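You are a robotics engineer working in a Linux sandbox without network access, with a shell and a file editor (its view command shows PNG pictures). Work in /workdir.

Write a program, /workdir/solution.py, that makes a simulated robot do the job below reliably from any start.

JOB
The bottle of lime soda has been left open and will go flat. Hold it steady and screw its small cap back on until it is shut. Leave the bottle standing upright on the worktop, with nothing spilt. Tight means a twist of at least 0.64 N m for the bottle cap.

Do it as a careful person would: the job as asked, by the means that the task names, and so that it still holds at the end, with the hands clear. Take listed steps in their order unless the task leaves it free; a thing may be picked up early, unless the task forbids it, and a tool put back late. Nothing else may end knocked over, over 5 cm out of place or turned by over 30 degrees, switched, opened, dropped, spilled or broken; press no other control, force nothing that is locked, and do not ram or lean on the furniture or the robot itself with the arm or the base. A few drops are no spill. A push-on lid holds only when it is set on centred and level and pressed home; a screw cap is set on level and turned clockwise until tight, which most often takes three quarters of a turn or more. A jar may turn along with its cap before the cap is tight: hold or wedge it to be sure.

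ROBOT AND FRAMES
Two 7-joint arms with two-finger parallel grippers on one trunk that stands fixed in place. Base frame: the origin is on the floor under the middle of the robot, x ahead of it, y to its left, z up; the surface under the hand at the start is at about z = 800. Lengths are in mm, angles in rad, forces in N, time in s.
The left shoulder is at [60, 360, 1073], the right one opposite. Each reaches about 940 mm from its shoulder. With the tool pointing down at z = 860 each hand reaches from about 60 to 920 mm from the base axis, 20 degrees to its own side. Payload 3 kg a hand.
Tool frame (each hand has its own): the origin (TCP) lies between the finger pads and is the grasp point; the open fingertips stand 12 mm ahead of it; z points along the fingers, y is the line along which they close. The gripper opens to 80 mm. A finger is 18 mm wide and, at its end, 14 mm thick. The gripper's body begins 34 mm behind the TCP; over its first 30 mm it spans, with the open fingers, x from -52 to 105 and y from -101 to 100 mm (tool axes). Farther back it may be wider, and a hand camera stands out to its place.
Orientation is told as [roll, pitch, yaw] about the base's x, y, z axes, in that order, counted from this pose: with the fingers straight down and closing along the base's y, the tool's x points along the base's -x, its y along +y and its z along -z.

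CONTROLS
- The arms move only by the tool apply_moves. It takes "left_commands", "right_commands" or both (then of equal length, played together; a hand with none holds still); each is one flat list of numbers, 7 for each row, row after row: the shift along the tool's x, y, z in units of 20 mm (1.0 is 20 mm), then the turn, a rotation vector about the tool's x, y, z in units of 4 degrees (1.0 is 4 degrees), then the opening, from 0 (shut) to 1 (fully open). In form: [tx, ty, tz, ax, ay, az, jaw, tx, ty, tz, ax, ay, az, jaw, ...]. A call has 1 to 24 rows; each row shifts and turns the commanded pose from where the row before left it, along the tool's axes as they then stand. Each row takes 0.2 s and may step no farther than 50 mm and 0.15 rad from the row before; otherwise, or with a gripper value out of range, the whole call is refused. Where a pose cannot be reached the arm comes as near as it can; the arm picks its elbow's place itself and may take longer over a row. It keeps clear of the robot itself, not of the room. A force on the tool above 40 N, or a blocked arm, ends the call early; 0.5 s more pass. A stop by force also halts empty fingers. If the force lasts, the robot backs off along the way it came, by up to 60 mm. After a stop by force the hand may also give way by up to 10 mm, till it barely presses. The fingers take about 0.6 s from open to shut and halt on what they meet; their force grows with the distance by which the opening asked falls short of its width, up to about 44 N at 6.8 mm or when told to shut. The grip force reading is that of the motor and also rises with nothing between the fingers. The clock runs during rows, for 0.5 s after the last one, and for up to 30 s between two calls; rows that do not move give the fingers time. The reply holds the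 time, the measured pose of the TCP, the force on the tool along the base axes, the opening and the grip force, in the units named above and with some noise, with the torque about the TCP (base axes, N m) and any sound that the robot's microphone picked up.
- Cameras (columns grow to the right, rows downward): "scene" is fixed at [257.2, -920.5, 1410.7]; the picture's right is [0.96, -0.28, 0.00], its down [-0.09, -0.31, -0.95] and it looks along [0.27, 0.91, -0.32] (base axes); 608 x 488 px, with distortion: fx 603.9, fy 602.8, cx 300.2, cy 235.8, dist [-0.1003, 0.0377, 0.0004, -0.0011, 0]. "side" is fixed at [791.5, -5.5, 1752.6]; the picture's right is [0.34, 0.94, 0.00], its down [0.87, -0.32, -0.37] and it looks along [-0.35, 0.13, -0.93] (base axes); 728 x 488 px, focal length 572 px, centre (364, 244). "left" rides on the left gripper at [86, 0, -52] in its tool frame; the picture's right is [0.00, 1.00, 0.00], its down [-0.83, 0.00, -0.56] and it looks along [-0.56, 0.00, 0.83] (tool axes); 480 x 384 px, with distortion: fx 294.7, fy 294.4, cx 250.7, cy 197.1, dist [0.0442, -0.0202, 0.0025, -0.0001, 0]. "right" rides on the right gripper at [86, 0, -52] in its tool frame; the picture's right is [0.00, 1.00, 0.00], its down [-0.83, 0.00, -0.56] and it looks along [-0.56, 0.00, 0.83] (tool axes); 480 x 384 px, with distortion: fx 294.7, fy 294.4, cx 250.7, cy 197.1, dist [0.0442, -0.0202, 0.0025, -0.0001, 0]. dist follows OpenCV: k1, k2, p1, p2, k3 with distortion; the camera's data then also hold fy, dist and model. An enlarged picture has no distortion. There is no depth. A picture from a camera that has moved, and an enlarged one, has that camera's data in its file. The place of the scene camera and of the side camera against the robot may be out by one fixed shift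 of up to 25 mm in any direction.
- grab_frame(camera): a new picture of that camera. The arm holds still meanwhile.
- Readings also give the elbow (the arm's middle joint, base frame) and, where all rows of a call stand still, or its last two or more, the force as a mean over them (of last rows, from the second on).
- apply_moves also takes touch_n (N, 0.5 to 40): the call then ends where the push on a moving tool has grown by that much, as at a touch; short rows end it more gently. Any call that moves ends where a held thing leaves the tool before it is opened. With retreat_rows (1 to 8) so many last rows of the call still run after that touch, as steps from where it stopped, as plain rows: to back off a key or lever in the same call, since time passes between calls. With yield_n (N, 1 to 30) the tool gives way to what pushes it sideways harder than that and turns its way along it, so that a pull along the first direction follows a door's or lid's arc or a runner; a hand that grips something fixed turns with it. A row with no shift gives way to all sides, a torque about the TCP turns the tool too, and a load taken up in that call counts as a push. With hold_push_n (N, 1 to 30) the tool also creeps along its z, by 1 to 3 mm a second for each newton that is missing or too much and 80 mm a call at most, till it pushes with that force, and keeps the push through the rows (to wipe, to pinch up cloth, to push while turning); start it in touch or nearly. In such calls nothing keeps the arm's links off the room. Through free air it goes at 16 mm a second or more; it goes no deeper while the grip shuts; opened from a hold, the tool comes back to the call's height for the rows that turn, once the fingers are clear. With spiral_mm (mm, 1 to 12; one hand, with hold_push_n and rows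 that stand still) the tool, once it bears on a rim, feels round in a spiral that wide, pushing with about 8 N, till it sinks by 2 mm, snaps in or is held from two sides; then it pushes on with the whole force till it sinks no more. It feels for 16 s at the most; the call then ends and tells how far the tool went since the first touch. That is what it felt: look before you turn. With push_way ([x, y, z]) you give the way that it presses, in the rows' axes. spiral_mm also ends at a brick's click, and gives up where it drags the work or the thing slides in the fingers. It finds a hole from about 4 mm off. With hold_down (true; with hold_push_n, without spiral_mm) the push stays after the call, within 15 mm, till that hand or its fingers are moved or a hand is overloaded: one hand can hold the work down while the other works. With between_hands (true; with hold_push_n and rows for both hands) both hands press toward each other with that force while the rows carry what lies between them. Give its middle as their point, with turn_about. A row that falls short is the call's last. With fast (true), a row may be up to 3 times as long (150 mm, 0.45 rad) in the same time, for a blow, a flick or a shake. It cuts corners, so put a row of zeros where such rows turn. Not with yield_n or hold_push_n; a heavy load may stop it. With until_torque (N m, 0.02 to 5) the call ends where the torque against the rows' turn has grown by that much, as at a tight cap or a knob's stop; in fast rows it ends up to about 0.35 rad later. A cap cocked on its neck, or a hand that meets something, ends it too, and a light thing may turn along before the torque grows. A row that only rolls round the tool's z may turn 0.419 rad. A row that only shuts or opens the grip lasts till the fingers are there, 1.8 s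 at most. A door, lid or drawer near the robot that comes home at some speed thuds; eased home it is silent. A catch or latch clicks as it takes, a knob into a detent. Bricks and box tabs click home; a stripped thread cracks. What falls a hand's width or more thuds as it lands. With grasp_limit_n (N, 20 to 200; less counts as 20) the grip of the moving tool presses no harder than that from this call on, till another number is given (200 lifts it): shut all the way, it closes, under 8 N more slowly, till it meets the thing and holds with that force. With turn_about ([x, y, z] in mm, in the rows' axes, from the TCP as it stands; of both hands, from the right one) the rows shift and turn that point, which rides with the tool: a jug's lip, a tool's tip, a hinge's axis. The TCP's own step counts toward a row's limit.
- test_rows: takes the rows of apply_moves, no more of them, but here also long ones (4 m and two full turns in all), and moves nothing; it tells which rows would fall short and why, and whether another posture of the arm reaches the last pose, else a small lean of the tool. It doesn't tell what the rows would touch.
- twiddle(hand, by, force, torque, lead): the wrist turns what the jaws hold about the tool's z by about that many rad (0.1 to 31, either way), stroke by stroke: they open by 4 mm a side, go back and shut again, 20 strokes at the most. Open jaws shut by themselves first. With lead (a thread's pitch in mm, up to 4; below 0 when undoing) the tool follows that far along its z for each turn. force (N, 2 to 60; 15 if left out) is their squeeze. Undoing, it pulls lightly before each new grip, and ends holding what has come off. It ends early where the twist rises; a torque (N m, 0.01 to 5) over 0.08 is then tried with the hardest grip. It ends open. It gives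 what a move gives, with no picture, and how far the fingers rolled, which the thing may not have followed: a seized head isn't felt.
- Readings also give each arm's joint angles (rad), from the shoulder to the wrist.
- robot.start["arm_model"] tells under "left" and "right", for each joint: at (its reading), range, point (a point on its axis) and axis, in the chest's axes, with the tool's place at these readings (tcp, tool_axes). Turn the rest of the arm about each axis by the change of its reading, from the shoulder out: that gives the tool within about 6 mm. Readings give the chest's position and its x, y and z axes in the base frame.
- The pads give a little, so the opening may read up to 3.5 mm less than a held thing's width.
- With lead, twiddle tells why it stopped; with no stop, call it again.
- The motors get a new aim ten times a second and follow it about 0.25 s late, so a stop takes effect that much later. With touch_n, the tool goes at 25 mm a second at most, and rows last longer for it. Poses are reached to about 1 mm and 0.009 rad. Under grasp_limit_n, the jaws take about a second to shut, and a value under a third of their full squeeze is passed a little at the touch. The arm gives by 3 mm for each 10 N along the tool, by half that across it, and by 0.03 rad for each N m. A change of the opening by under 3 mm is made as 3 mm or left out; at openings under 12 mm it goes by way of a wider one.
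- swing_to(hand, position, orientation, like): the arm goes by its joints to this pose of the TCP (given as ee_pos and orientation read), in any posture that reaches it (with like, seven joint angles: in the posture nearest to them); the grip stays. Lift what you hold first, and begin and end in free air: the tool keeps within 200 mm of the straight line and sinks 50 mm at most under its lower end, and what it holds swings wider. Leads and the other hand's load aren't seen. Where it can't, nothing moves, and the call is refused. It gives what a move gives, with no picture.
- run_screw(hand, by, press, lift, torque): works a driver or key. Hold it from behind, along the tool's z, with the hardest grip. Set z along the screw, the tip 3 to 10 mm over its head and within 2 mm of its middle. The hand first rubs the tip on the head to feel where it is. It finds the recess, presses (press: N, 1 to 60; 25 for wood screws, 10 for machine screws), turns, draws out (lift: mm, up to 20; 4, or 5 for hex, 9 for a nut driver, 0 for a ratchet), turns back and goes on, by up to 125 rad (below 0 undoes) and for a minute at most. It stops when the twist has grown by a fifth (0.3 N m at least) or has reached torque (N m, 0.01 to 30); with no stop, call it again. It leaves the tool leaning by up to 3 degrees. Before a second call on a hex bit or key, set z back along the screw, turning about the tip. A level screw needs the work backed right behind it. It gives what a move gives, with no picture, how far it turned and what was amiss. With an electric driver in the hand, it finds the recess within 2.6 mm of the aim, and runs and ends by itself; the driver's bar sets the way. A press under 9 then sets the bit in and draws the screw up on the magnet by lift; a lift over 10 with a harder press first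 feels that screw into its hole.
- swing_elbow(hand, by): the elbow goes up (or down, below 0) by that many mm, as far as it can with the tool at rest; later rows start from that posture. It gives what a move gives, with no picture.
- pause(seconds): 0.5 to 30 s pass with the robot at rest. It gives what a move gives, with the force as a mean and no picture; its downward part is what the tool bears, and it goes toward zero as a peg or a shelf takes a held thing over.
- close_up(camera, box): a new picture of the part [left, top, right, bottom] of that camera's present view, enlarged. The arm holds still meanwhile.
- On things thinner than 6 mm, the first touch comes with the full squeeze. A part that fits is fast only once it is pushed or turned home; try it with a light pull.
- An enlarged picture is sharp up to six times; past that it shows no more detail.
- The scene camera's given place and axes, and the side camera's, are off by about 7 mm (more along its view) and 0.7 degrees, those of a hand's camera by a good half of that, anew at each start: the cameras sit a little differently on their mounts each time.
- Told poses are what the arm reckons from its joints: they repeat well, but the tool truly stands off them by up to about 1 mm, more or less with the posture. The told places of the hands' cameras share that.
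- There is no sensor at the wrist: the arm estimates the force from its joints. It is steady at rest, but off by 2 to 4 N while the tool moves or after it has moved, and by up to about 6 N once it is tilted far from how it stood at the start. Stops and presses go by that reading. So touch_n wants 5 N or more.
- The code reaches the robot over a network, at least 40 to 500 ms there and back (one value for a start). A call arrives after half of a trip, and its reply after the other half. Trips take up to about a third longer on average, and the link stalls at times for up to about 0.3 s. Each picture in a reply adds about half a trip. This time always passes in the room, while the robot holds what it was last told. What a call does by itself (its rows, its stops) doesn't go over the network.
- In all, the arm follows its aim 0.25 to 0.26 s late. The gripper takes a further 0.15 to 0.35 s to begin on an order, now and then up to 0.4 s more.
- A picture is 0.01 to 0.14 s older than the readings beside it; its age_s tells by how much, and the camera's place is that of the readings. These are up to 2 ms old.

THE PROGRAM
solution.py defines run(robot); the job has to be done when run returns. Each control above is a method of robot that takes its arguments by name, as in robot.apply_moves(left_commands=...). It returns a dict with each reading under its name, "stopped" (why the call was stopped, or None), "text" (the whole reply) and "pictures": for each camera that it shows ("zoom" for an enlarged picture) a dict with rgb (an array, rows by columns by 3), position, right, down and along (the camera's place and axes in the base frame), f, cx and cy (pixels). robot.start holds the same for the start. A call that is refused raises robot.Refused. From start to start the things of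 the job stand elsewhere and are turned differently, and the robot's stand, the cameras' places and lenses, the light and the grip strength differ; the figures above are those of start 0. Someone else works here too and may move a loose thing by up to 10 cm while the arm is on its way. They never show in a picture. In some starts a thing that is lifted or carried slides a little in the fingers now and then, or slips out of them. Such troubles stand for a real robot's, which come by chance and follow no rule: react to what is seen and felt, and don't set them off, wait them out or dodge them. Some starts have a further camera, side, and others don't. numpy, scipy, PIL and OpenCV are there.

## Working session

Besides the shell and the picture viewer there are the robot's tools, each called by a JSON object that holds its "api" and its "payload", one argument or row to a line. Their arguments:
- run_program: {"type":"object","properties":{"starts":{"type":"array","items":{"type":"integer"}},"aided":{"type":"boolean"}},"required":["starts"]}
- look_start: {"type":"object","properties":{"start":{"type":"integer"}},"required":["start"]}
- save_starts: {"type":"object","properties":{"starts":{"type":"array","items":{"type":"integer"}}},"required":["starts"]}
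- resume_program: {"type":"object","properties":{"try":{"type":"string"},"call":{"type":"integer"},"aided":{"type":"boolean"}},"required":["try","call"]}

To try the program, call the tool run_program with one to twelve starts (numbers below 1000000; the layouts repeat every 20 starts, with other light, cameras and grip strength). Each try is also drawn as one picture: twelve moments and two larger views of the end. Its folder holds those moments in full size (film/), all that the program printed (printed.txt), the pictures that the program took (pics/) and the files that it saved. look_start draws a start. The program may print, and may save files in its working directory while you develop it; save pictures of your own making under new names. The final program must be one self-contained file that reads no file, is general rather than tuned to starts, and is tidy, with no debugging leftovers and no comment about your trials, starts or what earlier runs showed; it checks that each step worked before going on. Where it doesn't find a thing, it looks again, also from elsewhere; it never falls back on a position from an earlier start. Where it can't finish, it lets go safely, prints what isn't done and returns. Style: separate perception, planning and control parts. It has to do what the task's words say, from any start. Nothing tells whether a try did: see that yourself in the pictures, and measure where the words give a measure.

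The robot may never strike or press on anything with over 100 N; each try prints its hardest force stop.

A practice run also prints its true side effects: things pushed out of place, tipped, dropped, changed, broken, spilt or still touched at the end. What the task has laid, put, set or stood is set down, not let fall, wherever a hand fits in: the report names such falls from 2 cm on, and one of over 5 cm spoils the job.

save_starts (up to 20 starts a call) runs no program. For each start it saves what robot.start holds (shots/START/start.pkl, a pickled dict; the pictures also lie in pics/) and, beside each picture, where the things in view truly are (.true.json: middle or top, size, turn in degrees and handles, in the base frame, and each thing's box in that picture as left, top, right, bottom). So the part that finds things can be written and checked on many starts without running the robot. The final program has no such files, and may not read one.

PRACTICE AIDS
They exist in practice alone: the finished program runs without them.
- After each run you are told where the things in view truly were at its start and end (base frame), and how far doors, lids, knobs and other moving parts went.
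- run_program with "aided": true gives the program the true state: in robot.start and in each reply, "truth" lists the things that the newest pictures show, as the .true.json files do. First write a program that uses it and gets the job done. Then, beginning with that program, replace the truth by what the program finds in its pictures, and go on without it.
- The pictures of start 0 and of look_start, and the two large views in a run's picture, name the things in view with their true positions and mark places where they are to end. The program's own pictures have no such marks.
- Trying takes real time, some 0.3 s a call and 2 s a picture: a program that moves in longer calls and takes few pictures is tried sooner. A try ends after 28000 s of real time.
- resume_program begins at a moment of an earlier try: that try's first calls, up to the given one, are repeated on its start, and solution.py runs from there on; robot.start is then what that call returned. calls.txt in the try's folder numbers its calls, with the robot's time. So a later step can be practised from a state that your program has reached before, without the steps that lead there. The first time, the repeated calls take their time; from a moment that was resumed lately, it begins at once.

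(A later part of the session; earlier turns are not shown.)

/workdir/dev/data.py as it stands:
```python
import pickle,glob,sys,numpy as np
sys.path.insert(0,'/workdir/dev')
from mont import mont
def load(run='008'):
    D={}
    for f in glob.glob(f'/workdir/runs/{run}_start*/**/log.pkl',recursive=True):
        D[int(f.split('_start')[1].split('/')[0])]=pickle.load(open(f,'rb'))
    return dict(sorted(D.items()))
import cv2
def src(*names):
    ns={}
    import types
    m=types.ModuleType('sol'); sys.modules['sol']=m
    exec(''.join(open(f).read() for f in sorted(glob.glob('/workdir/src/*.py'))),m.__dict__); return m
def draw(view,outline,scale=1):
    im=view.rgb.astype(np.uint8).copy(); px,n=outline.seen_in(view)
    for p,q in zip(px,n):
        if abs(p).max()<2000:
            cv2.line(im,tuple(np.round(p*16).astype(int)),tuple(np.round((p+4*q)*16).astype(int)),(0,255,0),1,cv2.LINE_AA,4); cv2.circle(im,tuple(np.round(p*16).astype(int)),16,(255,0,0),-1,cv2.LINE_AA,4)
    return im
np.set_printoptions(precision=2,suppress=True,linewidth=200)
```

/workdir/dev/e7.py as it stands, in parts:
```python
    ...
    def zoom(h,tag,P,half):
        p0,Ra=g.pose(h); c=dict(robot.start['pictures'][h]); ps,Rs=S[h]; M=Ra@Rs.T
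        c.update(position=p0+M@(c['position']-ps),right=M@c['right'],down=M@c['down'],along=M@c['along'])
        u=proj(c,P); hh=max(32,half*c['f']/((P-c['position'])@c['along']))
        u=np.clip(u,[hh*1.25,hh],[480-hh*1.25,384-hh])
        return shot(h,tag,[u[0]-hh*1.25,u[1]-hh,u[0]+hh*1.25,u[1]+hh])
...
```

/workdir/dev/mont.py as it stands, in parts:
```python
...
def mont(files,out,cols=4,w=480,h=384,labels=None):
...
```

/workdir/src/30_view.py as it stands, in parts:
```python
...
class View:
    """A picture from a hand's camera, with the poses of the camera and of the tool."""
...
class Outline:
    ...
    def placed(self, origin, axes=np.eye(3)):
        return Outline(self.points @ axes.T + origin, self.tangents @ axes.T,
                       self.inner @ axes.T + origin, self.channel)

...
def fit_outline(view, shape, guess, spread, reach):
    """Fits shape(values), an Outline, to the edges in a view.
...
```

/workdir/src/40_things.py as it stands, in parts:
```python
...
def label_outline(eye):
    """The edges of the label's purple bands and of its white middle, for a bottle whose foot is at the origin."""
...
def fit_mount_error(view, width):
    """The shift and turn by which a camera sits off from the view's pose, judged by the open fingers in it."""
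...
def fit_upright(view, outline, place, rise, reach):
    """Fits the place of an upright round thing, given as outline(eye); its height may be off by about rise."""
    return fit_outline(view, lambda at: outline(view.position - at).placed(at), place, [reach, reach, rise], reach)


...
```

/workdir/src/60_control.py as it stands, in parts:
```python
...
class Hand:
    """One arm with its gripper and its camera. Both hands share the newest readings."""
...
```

{"api": "run_program", "payload": {
  "starts": [0,1,2,4,15,8],
  "aided": true
}}

```text
start 0: the program crashed; ended at 11 s after 7 calls; force stops 0; side effects: none; picture: runs/016_start0/film.png
truly, at the start (base frame, mm): bottle of lime soda middle [578.0, 144.0, 907.0], turned -95.0 degrees
truly, at the end (base frame, mm): bottle of lime soda middle [578.0, 144.0, 907.0], turned -95.0 degrees; glass mug middle [866.0, 216.0, 847.0], turned 118.0 degrees; bottle cap middle [730.0, -80.0, 808.0], turned 0.0 degrees; kitchen scale tare button middle [894.0, 435.0, 819.0], slid to -0.0 (shut 0.0, open 2.0)
truly, parts that move: kitchen scale tare button slides from 0 (shut) to 2 (open) mm: -0 at the start, -0 to -0 on the way, -0 at the end
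solution.py:1248: UserWarning: Gimbal lock detected. Setting third angle to zero since it is not possible to uniquely determine all angles.
  grip_bottle(left, g, 88.0, scene)
Traceback (most recent call last):
  File "solution.py", line 1248, in run
    grip_bottle(left, g, 88.0, scene)
    ~~~~~~~~~~~^^^^^^^^^^^^^^^^^^^^^^
  File "solution.py", line 1000, in grip_bottle
    raise Setback("the bottle is not where it was")
<run_path>.Setback: the bottle is not where it was

start 1: the program ran to its end; ended at 42 s after 32 calls; force stops 0; side effects: soda bottle is still touched; picture: runs/016_start1/film.png
truly, at the start (base frame, mm): bottle of lime soda middle [695.0, 121.0, 907.0], turned 148.0 degrees; bottle cap middle [680.0, -80.0, 808.0], turned 0.0 degrees
truly, at the end (base frame, mm): bottle of lime soda middle [695.0, 121.0, 907.0], turned 147.0 degrees; glass mug middle [816.0, 216.0, 847.0], turned 118.0 degrees; bottle cap middle [680.0, -80.0, 808.0], turned 0.0 degrees; coaster middle [830.0, -80.0, 803.0], turned 10.0 degrees; kitchen scale tare button middle [844.0, 435.0, 819.0], slid to -0.0 (shut 0.0, open 2.0); kettle switch middle [998.0, -64.0, 838.0], turned to 0.0 degrees (shut 0.0, open 14.0); teaspoon middle [1050.0, 280.0, 807.0], turned 84.0 degrees; kitchen scale middle [930.0, 490.0, 809.0], turned -90.0 degrees
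truly, parts that move: kitchen scale tare button slides from 0 (shut) to 2 (open) mm: -0 at the start, -0 to -0 on the way, -0 at the end; kettle switch turns from 0 (shut) to 14 (open) degrees: 0 at the start, 0 to 0 on the way, 0 at the end
solution.py:1248: UserWarning: Gimbal lock detected. Setting third angle to zero since it is not possible to uniquely determine all angles.
  grip_bottle(left, g, 88.0, scene)
30:56.9/25.0 32:56.9/25.5 34:56.9/25.4 36:55.4/30.4 38:55.4/30.4 40:54.4/31.6 42:50.0/39.1 44:50.0/39.0 46:50.0/38.9 48:50.0/39.2 50:50.0/38.2 52:50.0/38.8 54:50.0/39.0 56:50.0/39.1 58:50.0/39.0 60:50.0/38.9 62:50.0/39.2

start 2: the program ran to its end; ended at 44 s after 32 calls; force stops 0; side effects: soda bottle is still touched; picture: runs/016_start2/film.png
truly, at the start (base frame, mm): bottle of lime soda middle [670.0, 70.0, 907.0], turned 48.0 degrees; bottle cap middle [680.0, -130.0, 808.0], turned 0.0 degrees; glass mug middle [816.0, 166.0, 847.0], turned 118.0 degrees; kitchen scale tare button middle [844.0, 385.0, 819.0], slid to -0.0 (shut 0.0, open 2.0)
truly, at the end (base frame, mm): bottle of lime soda middle [667.0, 69.0, 907.0], turned 49.0 degrees; glass mug middle [816.0, 166.0, 847.0], turned 118.0 degrees; bottle cap middle [680.0, -130.0, 808.0], turned 0.0 degrees; coaster middle [830.0, -130.0, 803.0], turned 10.0 degrees; kitchen scale tare button middle [844.0, 385.0, 819.0], slid to -0.0 (shut 0.0, open 2.0); kettle switch middle [998.0, -114.0, 838.0], turned to 0.0 degrees (shut 0.0, open 14.0); teaspoon middle [1050.0, 230.0, 807.0], turned 84.0 degrees
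truly, parts that move: kitchen scale tare button slides from 0 (shut) to 2 (open) mm: -0 at the start, -0 to -0 on the way, -0 at the end; kettle switch turns from 0 (shut) to 14 (open) degrees: 0 at the start, 0 to 0 on the way, 0 at the end
solution.py:1248: UserWarning: Gimbal lock detected. Setting third angle to zero since it is not possible to uniquely determine all angles.
  grip_bottle(left, g, 88.0, scene)
30:56.7/26.3 32:56.7/25.8 34:56.7/26.2 36:56.1/33.2 38:56.1/33.9 40:56.1/33.7 42:54.6/39.1 44:54.6/39.7 46:54.6/38.8 48:54.6/39.4 50:54.6/39.4 52:54.6/39.6 54:54.6/39.1 56:54.6/39.9 58:54.6/39.4 60:54.6/39.4 62:54.6/39.2

start 4: the program crashed; ended at 9 s after 5 calls; force stops 0; side effects: none; picture: runs/016_start4/film.png
truly, at the start (base frame, mm): bottle of lime soda middle [628.0, 44.0, 907.0], turned 44.0 degrees
truly, at the end (base frame, mm): bottle of lime soda middle [628.0, 44.0, 907.0], turned 44.0 degrees; glass mug middle [866.0, 216.0, 847.0], turned 118.0 degrees; bottle cap middle [730.0, -80.0, 808.0], turned 0.0 degrees; kitchen scale tare button middle [894.0, 435.0, 819.0], slid to -0.0 (shut 0.0, open 2.0); coaster middle [880.0, -80.0, 803.0], turned 10.0 degrees
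truly, parts that move: kitchen scale tare button slides from 0 (shut) to 2 (open) mm: -0 at the start, -0 to -0 on the way, -0 at the end
solution.py:1248: UserWarning: Gimbal lock detected. Setting third angle to zero since it is not possible to uniquely determine all angles.
  grip_bottle(left, g, 88.0, scene)
Traceback (most recent call last):
  File "solution.py", line 1248, in run
    grip_bottle(left, g, 88.0, scene)
    ~~~~~~~~~~~^^^^^^^^^^^^^^^^^^^^^^
  File "solution.py", line 1000, in grip_bottle
    raise Setback("the bottle is not where it was")
<run_path>.Setback: the bottle is not where it was

start 15: the program ran to its end; ended at 39 s after 28 calls; force stops 0; side effects: soda bottle broken; soda bottle is still touched; picture: runs/016_start15/film.png
truly, at the start (base frame, mm): bottle of lime soda middle [550.0, 110.0, 907.0], turned -171.0 degrees; bottle cap middle [680.0, -80.0, 808.0], turned 0.0 degrees; coaster middle [830.0, -80.0, 803.0], turned 10.0 degrees
truly, at the end (base frame, mm): bottle of lime soda middle [548.0, 110.0, 907.0], turned -174.0 degrees; bottle cap middle [680.0, -80.0, 808.0], turned 0.0 degrees; glass mug middle [816.0, 216.0, 847.0], turned 118.0 degrees; coaster middle [830.0, -80.0, 803.0], turned 10.0 degrees; kitchen scale tare button middle [844.0, 435.0, 819.0], slid to -0.0 (shut 0.0, open 2.0)
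truly, parts that move: kitchen scale tare button slides from 0 (shut) to 2 (open) mm: -0 at the start, -0 to -0 on the way, -0 at the end
solution.py:1248: UserWarning: Gimbal lock detected. Setting third angle to zero since it is not possible to uniquely determine all angles.
  grip_bottle(left, g, 88.0, scene)
30:58.2/26.4 32:58.0/29.1 34:58.0/29.3 36:57.5/33.8 38:57.5/34.1 40:57.5/34.3 42:57.5/33.8 44:57.5/34.7 46:57.5/33.9 48:55.0/39.8 50:55.0/39.7 52:53.6/42.4 54:53.6/41.5 56:48.1/53.6 CRACK

start 8: the program ran to its end; ended at 48 s after 29 calls; force stops 0; side effects: soda bottle is still touched; picture: runs/016_start8/film.png
truly, at the start (base frame, mm): bottle of lime soda middle [601.0, 177.0, 907.0], turned 29.0 degrees; bottle cap middle [730.0, -80.0, 808.0], turned 0.0 degrees
truly, at the end (base frame, mm): bottle of lime soda middle [599.0, 176.0, 907.0], turned 29.0 degrees; glass mug middle [866.0, 216.0, 847.0], turned 118.0 degrees; bottle cap middle [730.0, -80.0, 808.0], turned 0.0 degrees; coaster middle [880.0, -80.0, 803.0], turned 10.0 degrees; kitchen scale tare button middle [894.0, 435.0, 819.0], slid to -0.0 (shut 0.0, open 2.0)
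truly, parts that move: kitchen scale tare button slides from 0 (shut) to 2 (open) mm: -0 at the start, -0 to -0 on the way, -0 at the end
solution.py:1248: UserWarning: Gimbal lock detected. Setting third angle to zero since it is not possible to uniquely determine all angles.
  grip_bottle(left, g, 88.0, scene)
30:58.4/24.3 32:58.4/24.4 34:57.5/32.3 36:57.5/31.9 38:57.5/32.0 40:57.5/31.9 42:56.7/41.3 44:56.7/41.2 46:56.7/40.8 48:56.7/40.7 50:56.7/40.3 52:56.7/40.8 54:56.7/41.3 56:56.7/41.5 58:56.7/41.4 60:56.7/41.1 62:56.7/41.4
```

```bash
cd /workdir; cat runs/016_start0/calls.txt runs/016_start4/calls.txt | cut -c1-200; ls runs/016_start0/pics runs/016_start4/pics; cat dev/mont.py; cat dev/show.py
```

```text
1 2.0 s swing_to
2 2.2 s grab_frame
3 6.0 s swing_to
4 8.7 s apply_moves
5 8.9 s close_up
6 10.4 s apply_moves
7 10.7 s close_up
1 2.2 s swing_to
2 2.3 s grab_frame
3 6.2 s swing_to
4 8.9 s apply_moves
5 9.1 s close_up
runs/016_start0/pics:
000_left.json
000_left.png
000_right.json
000_right.png
000_scene.json
000_scene.png
000_side.json
000_side.png
002_left.json
002_left.png
006_zoom.json
006_zoom.png
008_zoom.json
008_zoom.png

runs/016_start4/pics:
000_left.json
000_left.png
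000_right.json
000_right.png
000_scene.json
000_scene.png
002_left.json
002_left.png
006_zoom.json
006_zoom.png
import sys,numpy as np
from PIL import Image,ImageDraw
def mont(files,out,cols=4,w=480,h=384,labels=None):
    rows=(len(files)+cols-1)//cols
    M=Image.new('RGB',(cols*w,rows*h))
    for i,f in enumerate(files):
        im=(Image.open(f) if isinstance(f,str) else Image.fromarray(f)).convert('RGB')
        s=min(w/im.width,h/im.height); im=im.resize((int(im.width*s),int(im.height*s)),Image.LANCZOS)
        ImageDraw.Draw(im).text((4,4),labels[i] if labels else (f[-30:] if isinstance(f,str) else str(i)),fill=(255,255,0))
        M.paste(im,((i%cols)*w,(i//cols)*h))
    M.save(out)
if __name__=='__main__':
    mont(sys.argv[3:],sys.argv[1],int(sys.argv[2]))
# usage: show.py RUNDIR pattern [first count cols]
from data import *
import os
def fits(d):
    L=pickle.load(open(os.path.join(d,'log.pkl'),'rb')); pic=None; out=[]; st=dict(L['start']); T={}; n=0
    for e in L['log']:
        if e['kind']=='call':
            st.update(e['reply']); n+=1
            for t in (st.get('truth') or {}).get('things',[]) if isinstance(st.get('truth'),dict) else (st.get('truth') or []): T[t['name']]=t
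            if e['reply'].get('pictures'): pic=list(e['reply']['pictures'].values())[0]; cam=e['kw'].get('camera')
        else: out.append(dict(e,pic=pic,cam=cam,st=dict(st),T=dict(T),n=n))
    return out
def view_of(S,f):
    m=S.Mount(f['pic'],f['tcp'],f['tool']); v=S.View(f['pic'],m); v.position,v.axes=f['position'],f['axes']; return v
if __name__=='__main__':
    S=src(); ims=[];lab=[]
    for d in sorted(glob.glob('/workdir/runs/'+sys.argv[1])):
      for f in fits(d):
        if any(p in f['who'] for p in sys.argv[2].split(',')):
            v=view_of(S,f); ims.append((v,f)); lab.append(f"{d.split('start')[1]}/{f['n']} {f['who'][1]} {f['support']:.2f} {np.round(f['values'],1)}")
    a,n,c=(list(map(int,sys.argv[3:]))+[0,12,4][len(sys.argv)-3:])
    print('\n'.join(lab))
    mont([draw(v,S.Outline(**f['outline'])) for v,f in ims[a:a+n]],'/workdir/dev/v.png',c,400,320,lab[a:a+n])
```

```bash
cd /workdir; python3 dev/mont.py dev/v.png 3 runs/016_start0/pics/002_left.png runs/016_start0/pics/006_zoom.png runs/016_start0/pics/008_zoom.png runs/016_start4/pics/002_left.png runs/016_start4/pics/006_zoom.png runs/016_start1/pics/006_zoom.png
```

```text
Traceback (most recent call last):
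  File "/workdir/dev/mont.py", line 13, in <module>
    mont(sys.argv[3:],sys.argv[1],int(sys.argv[2]))
    ~~~~^^^^^^^^^^^^^^^^^^^^^^^^^^^^^^^^^^^^^^^^^^^
  File "/workdir/dev/mont.py", line 7, in mont
    im=(Image.open(f) if isinstance(f,str) else Image.fromarray(f)).convert('RGB')
        ~~~~~~~~~~^^^
FileNotFoundError: [Errno 2] No such file or directory: 'runs/016_start1/pics/006_zoom.png'
```

View /workdir/dev/v.png

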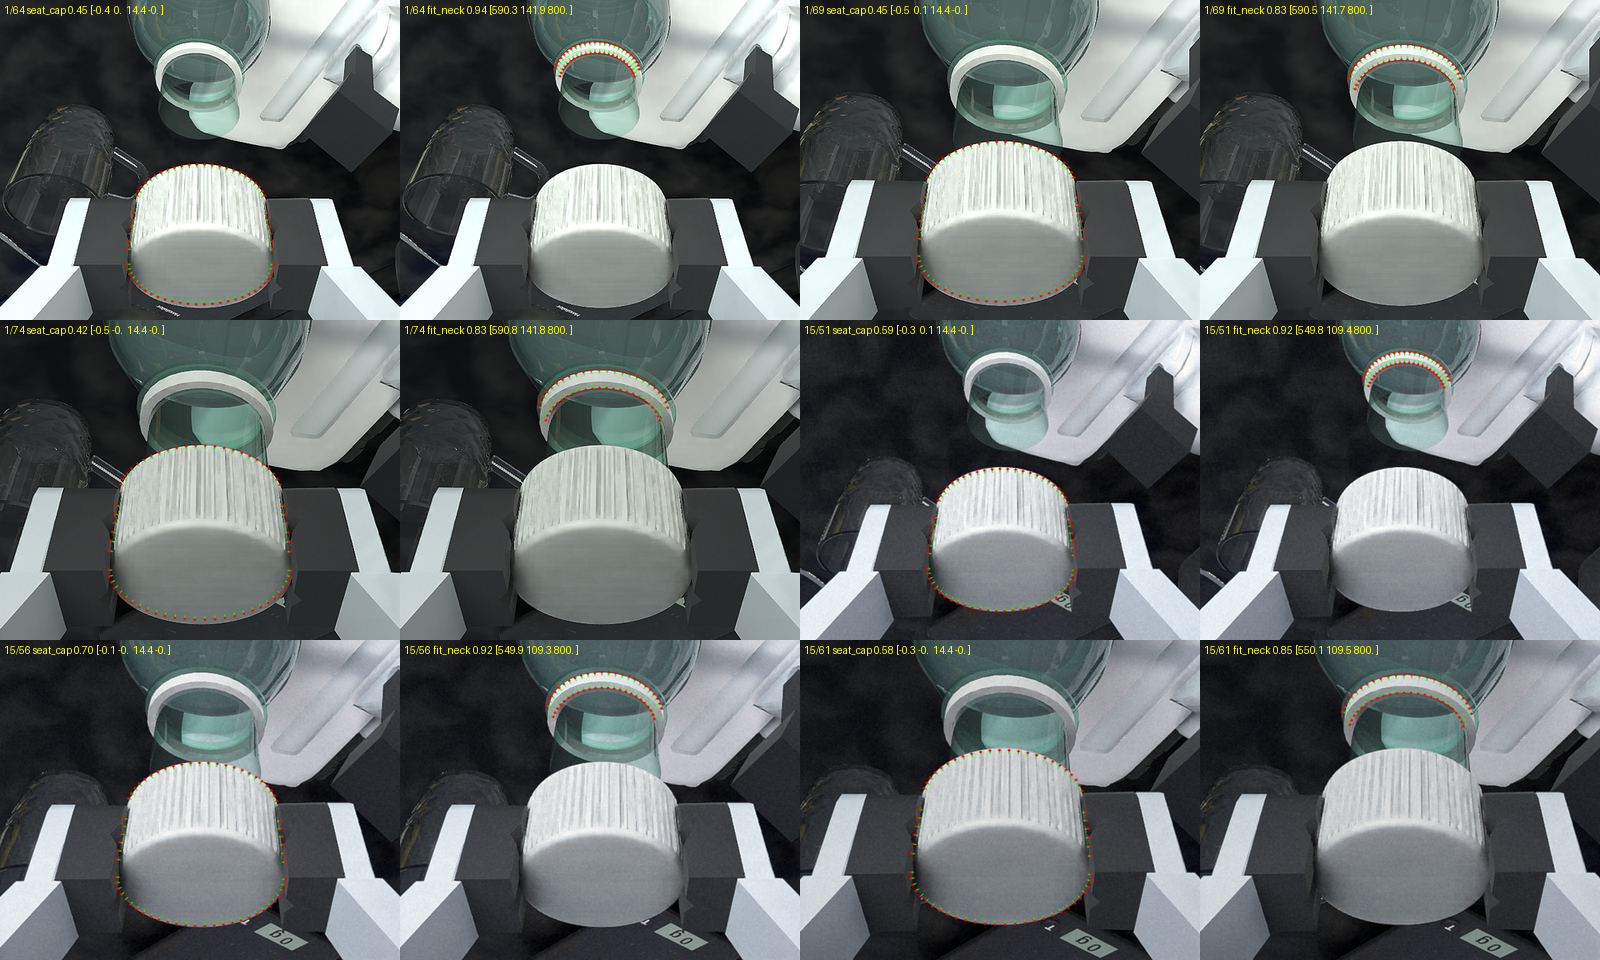

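```bash
cd /workdir; python3 dev/mont.py dev/v.png 3 runs/016_start0/pics/002_left.png runs/016_start0/pics/006_zoom.png runs/016_start0/pics/008_zoom.png runs/016_start4/pics/002_left.png runs/016_start4/pics/006_zoom.png $(ls runs/016_start1/pics/*zoom.png | head -1)
```

```text
(no output)
```

View /workdir/dev/v.png

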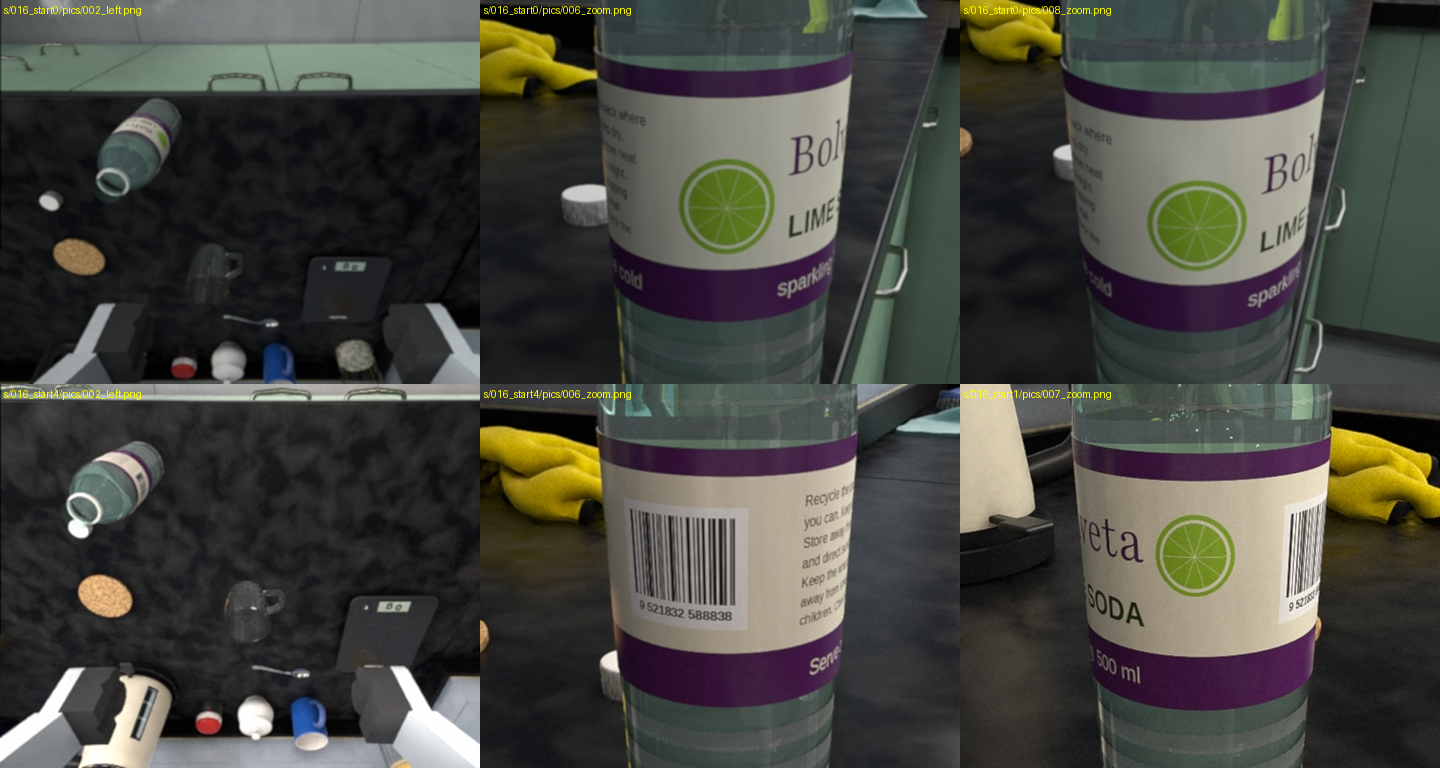

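```bash
cd /workdir; cat dev/data.py; cat runs/016_start0/pics/008_zoom.json; echo; cat runs/016_start0/pics/002_left.json; echo
cat > dev/t10.py <<'E'
from data import *
import json
S=src()
def pic(f):
    d=json.load(open(f+'.json')); d['rgb']=np.array(Image.open(f+'.png').convert('RGB')); return d
ims=[];lab=[]
for s,fs,foot in((0,['006','008'],[578,144,800.]),(4,['006'],[628,44,800.])):
    st=pickle.load(open(f'/workdir/shots/{s}/start.pkl','rb'))
    h=S.Hand(None,st,'left'); d=f'/workdir/runs/016_start{s}/pics/'
    v=S.View(pic(d+'002_left'),h.mount); f=S.fit_mount_error(v,79.9); print(f); h.mount.error=f.values
    for n in fs:
        v=S.View(pic(d+n+'_zoom'),h.mount); foot=np.array(foot)
        f=S.fit_upright(v,S.label_outline,foot,0.02,15.); print(s,n,f)
        ims+=[draw(v,S.label_outline(v.position-foot).placed(foot)),draw(v,S.label_outline(v.position-f.values).placed(f.values))]
mont(ims,'/workdir/dev/v.png',3)
E
python3 dev/t10.py
```

```text
import pickle,glob,sys,numpy as np
sys.path.insert(0,'/workdir/dev')
from mont import mont
def load(run='008'):
    D={}
    for f in glob.glob(f'/workdir/runs/{run}_start*/**/log.pkl',recursive=True):
        D[int(f.split('_start')[1].split('/')[0])]=pickle.load(open(f,'rb'))
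    return dict(sorted(D.items()))
import cv2
def src(*names):
    ns={}
    import types
    m=types.ModuleType('sol'); sys.modules['sol']=m
    exec(''.join(open(f).read() for f in sorted(glob.glob('/workdir/src/*.py'))),m.__dict__); return m
def draw(view,outline,scale=1):
    im=view.rgb.astype(np.uint8).copy(); px,n=outline.seen_in(view)
    for p,q in zip(px,n):
        if abs(p).max()<2000:
            cv2.line(im,tuple(np.round(p*16).astype(int)),tuple(np.round((p+4*q)*16).astype(int)),(0,255,0),1,cv2.LINE_AA,4); cv2.circle(im,tuple(np.round(p*16).astype(int)),16,(255,0,0),-1,cv2.LINE_AA,4)
    return im
np.set_printoptions(precision=2,suppress=True,linewidth=200)
{"position": [531.3, 291.4, 974.6], "right": [-0.9543, -0.2989, -0.0021], "down": [-0.1668, 0.5384, -0.826], "along": [0.248, -0.7879, -0.5636], "f": 593.3, "cx": 213.4, "cy": 284.1, "age_s": 0.109}
{"position": [427.3, 289.4, 1256.6], "right": [-0.0005, 1.0, 0.0011], "down": [0.827, -0.0002, 0.5621], "along": [0.5621, 0.0012, -0.827], "f": 294.7, "cx": 250.7, "cy": 197.1, "fy": 294.4, "dist": [0.0442, -0.0202, 0.0025, -0.0001, 0], "model": "radial", "age_s": 0.113}Traceback (most recent call last):
  File "/workdir/dev/t10.py", line 10, in <module>
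    v=S.View(pic(d+'002_left'),h.mount); f=S.fit_mount_error(v,79.9); print(f); h.mount.error=f.values
             ~~~^^^^^^^^^^^^^^
  File "/workdir/dev/t10.py", line 5, in pic
    d=json.load(open(f+'.json')); d['rgb']=np.array(Image.open(f+'.png').convert('RGB')); return d
                                                    ^^^^^
NameError: name 'Image' is not defined
```

View /workdir/dev/v.png

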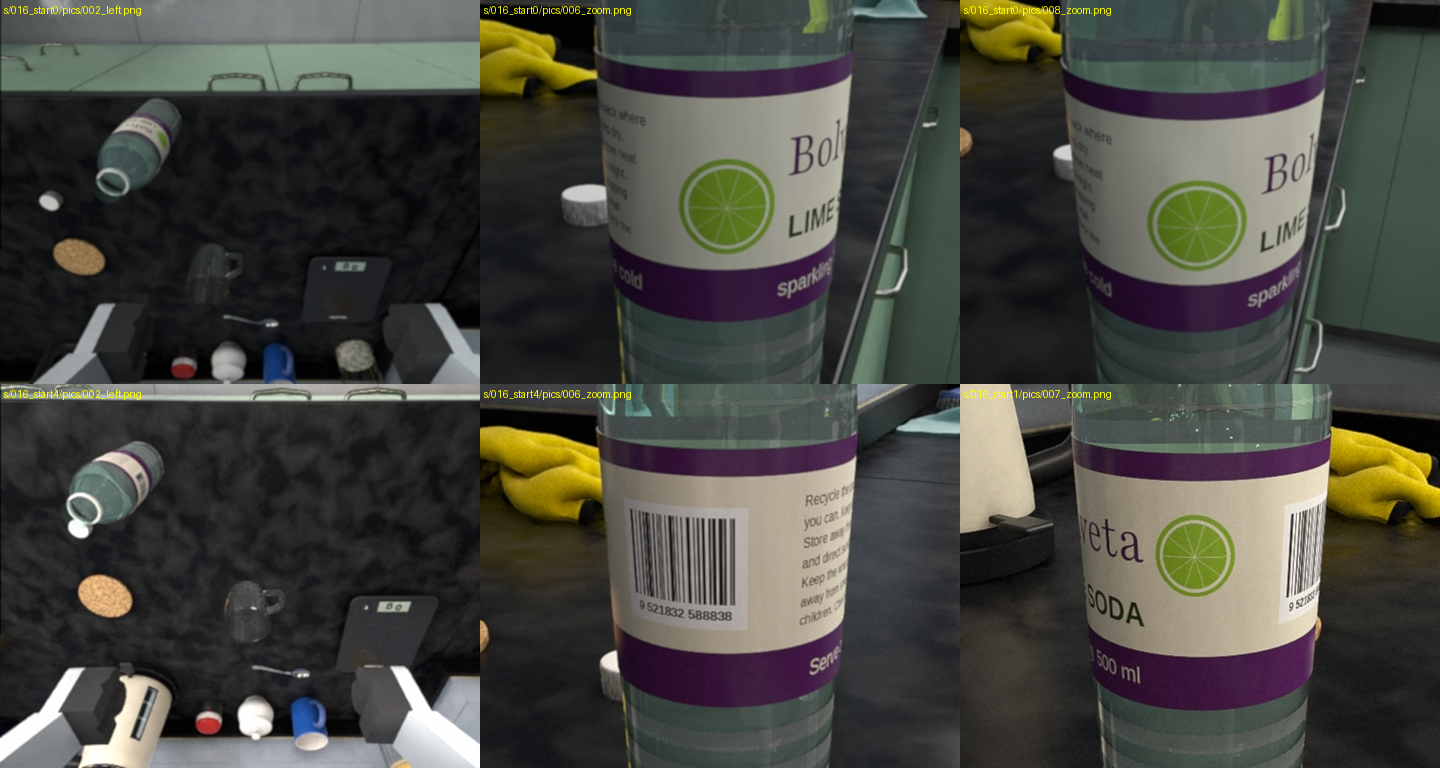

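```bash
cd /workdir; sed -i 's/^import json/import json\nfrom PIL import Image/' dev/t10.py; python3 dev/t10.py
```

```text
Fit(values=array([-4.52, -4.9 ,  0.16, -0.  ,  0.01, -0.  ]), support=0.92)
0 006 Fit(values=array([578.49, 139.14, 800.  ]), support=0.525)
0 008 Fit(values=array([578.33, 140.16, 800.  ]), support=0.4875)
Fit(values=array([ 3.64,  1.28, -1.41, -0.01, -0.  , -0.  ]), support=0.98)
4 006 Fit(values=array([629.68,  38.48, 800.  ]), support=0.4875)
```

View /workdir/dev/v.png

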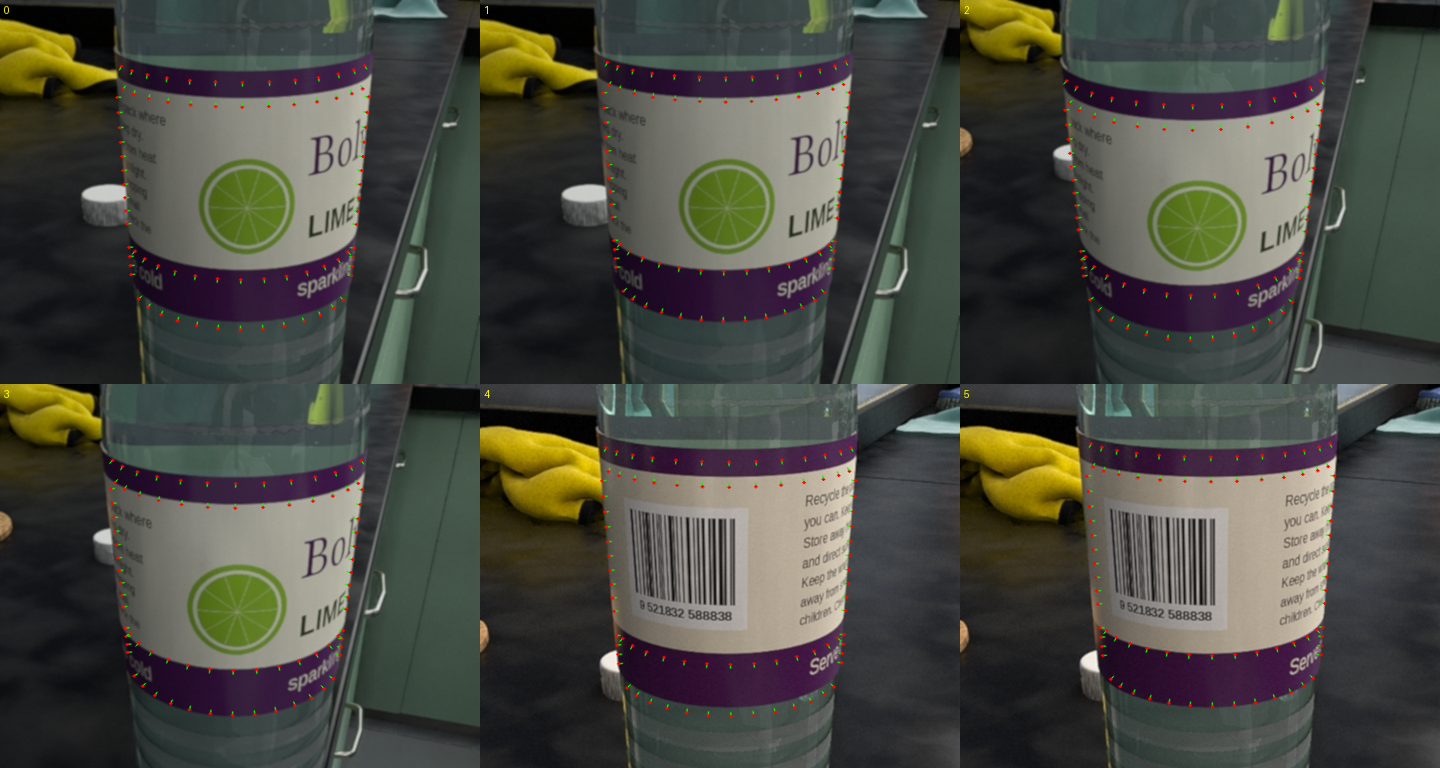

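```bash
cd /workdir; cat > dev/t10.py <<'E'
from data import *
import json
from PIL import Image
S=src()
def pic(f):
    d=json.load(open(f+'.json')); d['rgb']=np.array(Image.open(f+'.png').convert('RGB')); return d
B={0:(578,144),1:(695,121),2:(670,70),4:(628,44),8:(601,177),15:(550,110)}
for s in B:
    st=pickle.load(open(f'/workdir/shots/{s}/start.pkl','rb'))
    h=S.Hand(None,st,'left'); d=f'/workdir/runs/016_start{s}/pics/'
    v=S.View(pic(sorted(glob.glob(d+'*_left.png'))[1][:-4]),h.mount); f=S.fit_mount_error(v,79.9); print(s,f.values*[1,1,1,1e3,1e3,1e3],f.support); h.mount.error=f.values
    for n in sorted(glob.glob(d+'*zoom.png')):
        v=S.View(pic(n[:-4]),h.mount); foot=np.array([*B[s],800.])
        f0=S.fit_upright(v,S.label_outline,foot,0.02,15.)
        f=S.fit_upright(v,S.label_outline,foot,5,15.)
        def shape(x):
            S.LABEL_BANDS=((x[2],x[3]),(x[4],x[5])); at=np.r_[x[:2],800]; return S.label_outline(v.position-at).placed(at)
        keep=S.LABEL_BANDS
        g=S.fit_outline(v,shape,[*B[s],80+f.values[2]-800,94.4+f.values[2]-800,136.1+f.values[2]-800,141.3+f.values[2]-800],[3,3,3,3,3,3],3.); S.LABEL_BANDS=keep
        print('   ',f0.values-foot,round(f0.support,2),f.values-foot,round(f.support,2),g.values-[*B[s],0,0,0,0],round(g.support,2))
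E
python3 dev/t10.py; python3 dev/show.py '01[25]_start*' measure_bottle 0 1 1
```

```text
0 [-4.52 -4.9   0.16 -2.91  5.6  -2.36] 0.92
    [ 0.49 -4.86  0.  ] 0.53 [-0.07 -0.91  1.97] 0.94 [ -0.23  -0.21  82.53  96.62 138.25 143.36] 0.94
    [ 0.33 -3.84  0.  ] 0.49 [ 0.13 -0.85  2.04] 0.91 [  0.06  -0.58  82.45  96.54 138.29 143.35] 0.93
1 [-1.67  3.12 -1.41  1.05  2.28 -8.53] 0.95
    [-0.89  1.35  0.  ] 0.96 [-0.94  1.42  0.03] 0.96 [ -1.06   1.55  80.21  94.49 136.15 141.36] 0.96
    [-1.37  1.45 -0.01] 0.99 [-1.04  1.   -0.32] 0.96 [ -1.28   1.32  80.1   94.27 135.9  141.05] 0.97
    [-0.77  0.6  -0.  ] 0.97 [-0.76  0.59 -0.01] 0.97 [ -0.83   0.7   80.41  94.41 136.16 141.32] 0.97
2 [ 3.09  5.28  2.03  0.77  0.15 -5.13] 0.89
    [ 1.58 -3.53  0.  ] 0.55 [-0.27 -1.72  1.01] 0.97 [ -0.65  -1.14  81.41  95.75 137.14 142.48] 0.99
    [ 0.99 -3.29  0.  ] 0.54 [-0.29 -2.04  1.1 ] 0.97 [ -0.52  -1.72  81.49  95.75 137.21 142.52] 0.99
    [ 0.07 -3.33  0.  ] 0.61 [-0.32 -2.38  1.04] 0.97 [ -0.46  -2.2   81.47  95.64 137.13 142.43] 0.97
4 [ 3.64  1.28 -1.41 -5.48 -3.63 -1.53] 0.98
    [ 1.68 -5.52  0.  ] 0.49 [ 0.55 -0.74  2.21] 0.91 [  0.37  -0.18  82.61  96.82 138.42 143.6 ] 0.93
8 [ 1.56  1.57 -2.96  1.41  2.14 -0.54] 0.87
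    [-1.59 -3.64  0.  ] 0.55 [-2.13 -1.04  1.24] 0.99 [ -2.33  -0.51  81.61  95.88 137.4  142.62] 0.99
    [-1.63 -3.45  0.  ] 0.57 [-1.89 -1.64  1.08] 0.99 [ -2.12  -1.14  81.65  95.84 137.29 142.46] 0.99
    [-1.26 -2.36  0.01] 0.82 [-1.85 -1.59  0.64] 0.95 [ -1.99  -1.37  81.33  95.3  136.81 142.09] 0.95
15 [-1.55  2.68  5.63 -3.46  2.19  1.15] 0.92
    [-1.84 -0.67 -0.01] 0.9 [-1.74 -1.28 -0.28] 0.94 [ -1.88  -0.47  80.21  94.5  135.86 141.18] 0.9
    [-1.88 -1.51  0.  ] 0.95 [-1.91 -1.38  0.08] 0.95 [ -1.97  -1.15  80.31  94.64 136.17 141.46] 0.95
    [-1.88 -2.2   0.01] 0.82 [-2.13 -1.74  0.56] 0.91 [ -2.12  -1.72  80.64  94.93 136.59 141.87] 0.91
1/14 measure_bottle 0.81 [695.  120.5 800. ]
1/15 measure_bottle 0.29 [694.5 121.8 800. ]
1/21 measure_bottle 0.71 [695.1 121.9 800. ]
1/23 measure_bottle 0.69 [695.3 122.1 800. ]
1/25 measure_bottle 0.79 [694.9 121.5 800. ]
1/41 measure_bottle 1.00 [588.9 141.6 800. ]
1/43 measure_bottle 0.96 [588.6 141.8 800. ]
1/45 measure_bottle 0.94 [588.6 141.  800. ]
15/26 measure_bottle 0.79 [551.4 105.6 800. ]
15/27 measure_bottle 0.91 [551.2 109.5 800. ]
15/32 measure_bottle 0.96 [548.3 109.3 800. ]
15/34 measure_bottle 0.93 [548.3 108.  800. ]
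15/36 measure_bottle 0.76 [548.3 107.6 800. ]
15/133 measure_bottle 0.84 [549.1 109.4 800. ]
15/134 measure_bottle 0.89 [548.9 113.9 800. ]
15/138 measure_bottle 1.00 [548.1 111.1 800. ]
15/140 measure_bottle 0.94 [548.2 111.8 800. ]
15/142 measure_bottle 0.94 [548.2 112.1 800. ]
1/14 measure_bottle 0.84 [694.7 120.8 800. ]
1/15 measure_bottle 0.31 [694.3 121.9 800. ]
1/21 measure_bottle 0.91 [694.9 121.6 800. ]
1/23 measure_bottle 0.76 [695.1 121.8 800. ]
1/25 measure_bottle 0.76 [694.8 121.5 800. ]
1/40 measure_bottle 0.60 [651.7 120.  800. ]
1/42 measure_bottle 0.62 [650.7 119.8 800. ]
1/44 measure_bottle 0.55 [651.3 119.2 800. ]
15/26 measure_bottle 0.78 [551.3 105.5 800. ]
15/27 measure_bottle 0.91 [550.9 109.3 800. ]
15/32 measure_bottle 0.95 [548.2 109.5 800. ]
15/34 measure_bottle 0.95 [548.  108.2 800. ]
15/36 measure_bottle 0.88 [548.1 107.8 800. ]
15/105 measure_bottle 0.51 [552.4 108.  800. ]
15/106 measure_bottle 0.49 [551.9 111.6 800. ]
15/111 measure_bottle 0.50 [549.5 111.9 800. ]
15/113 measure_bottle 0.50 [540.8 109.4 800. ]
15/115 measure_bottle 0.33 [541.6 107.4 800. ]
15/142 measure_bottle 0.33 [552.5 106.4 800. ]
15/143 measure_bottle 0.51 [551.5 111.  800. ]
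15/149 measure_bottle 0.50 [549.7 112.5 800. ]
15/151 measure_bottle 0.51 [540.4 109.6 800. ]
15/153 measure_bottle 0.31 [541.2 107.8 800. ]
6/14 measure_bottle 0.79 [916.8 131.3 800. ]
6/15 measure_bottle 0.95 [914.3 135.1 800. ]
6/21 measure_bottle 0.94 [915.9 137.1 800. ]
6/23 measure_bottle 0.93 [916.1 136.4 800. ]
6/25 measure_bottle 0.91 [916.1 136.1 800. ]
6/39 measure_bottle 0.51 [631.7 123.1 800. ]
6/41 measure_bottle 0.51 [626.1 119.3 800. ]
6/43 measure_bottle 0.24 [631.7 112.9 800. ]
6/58 measure_bottle 0.50 [631.9 118.4 800. ]
6/65 measure_bottle 0.50 [631.6 123.4 800. ]
6/67 measure_bottle 0.47 [631.7 123.  800. ]
6/81 measure_bottle 0.49 [631.9 118.2 800. ]
6/87 measure_bottle 0.50 [631.8 122.8 800. ]
6/89 measure_bottle 0.47 [631.7 123.  800. ]
```

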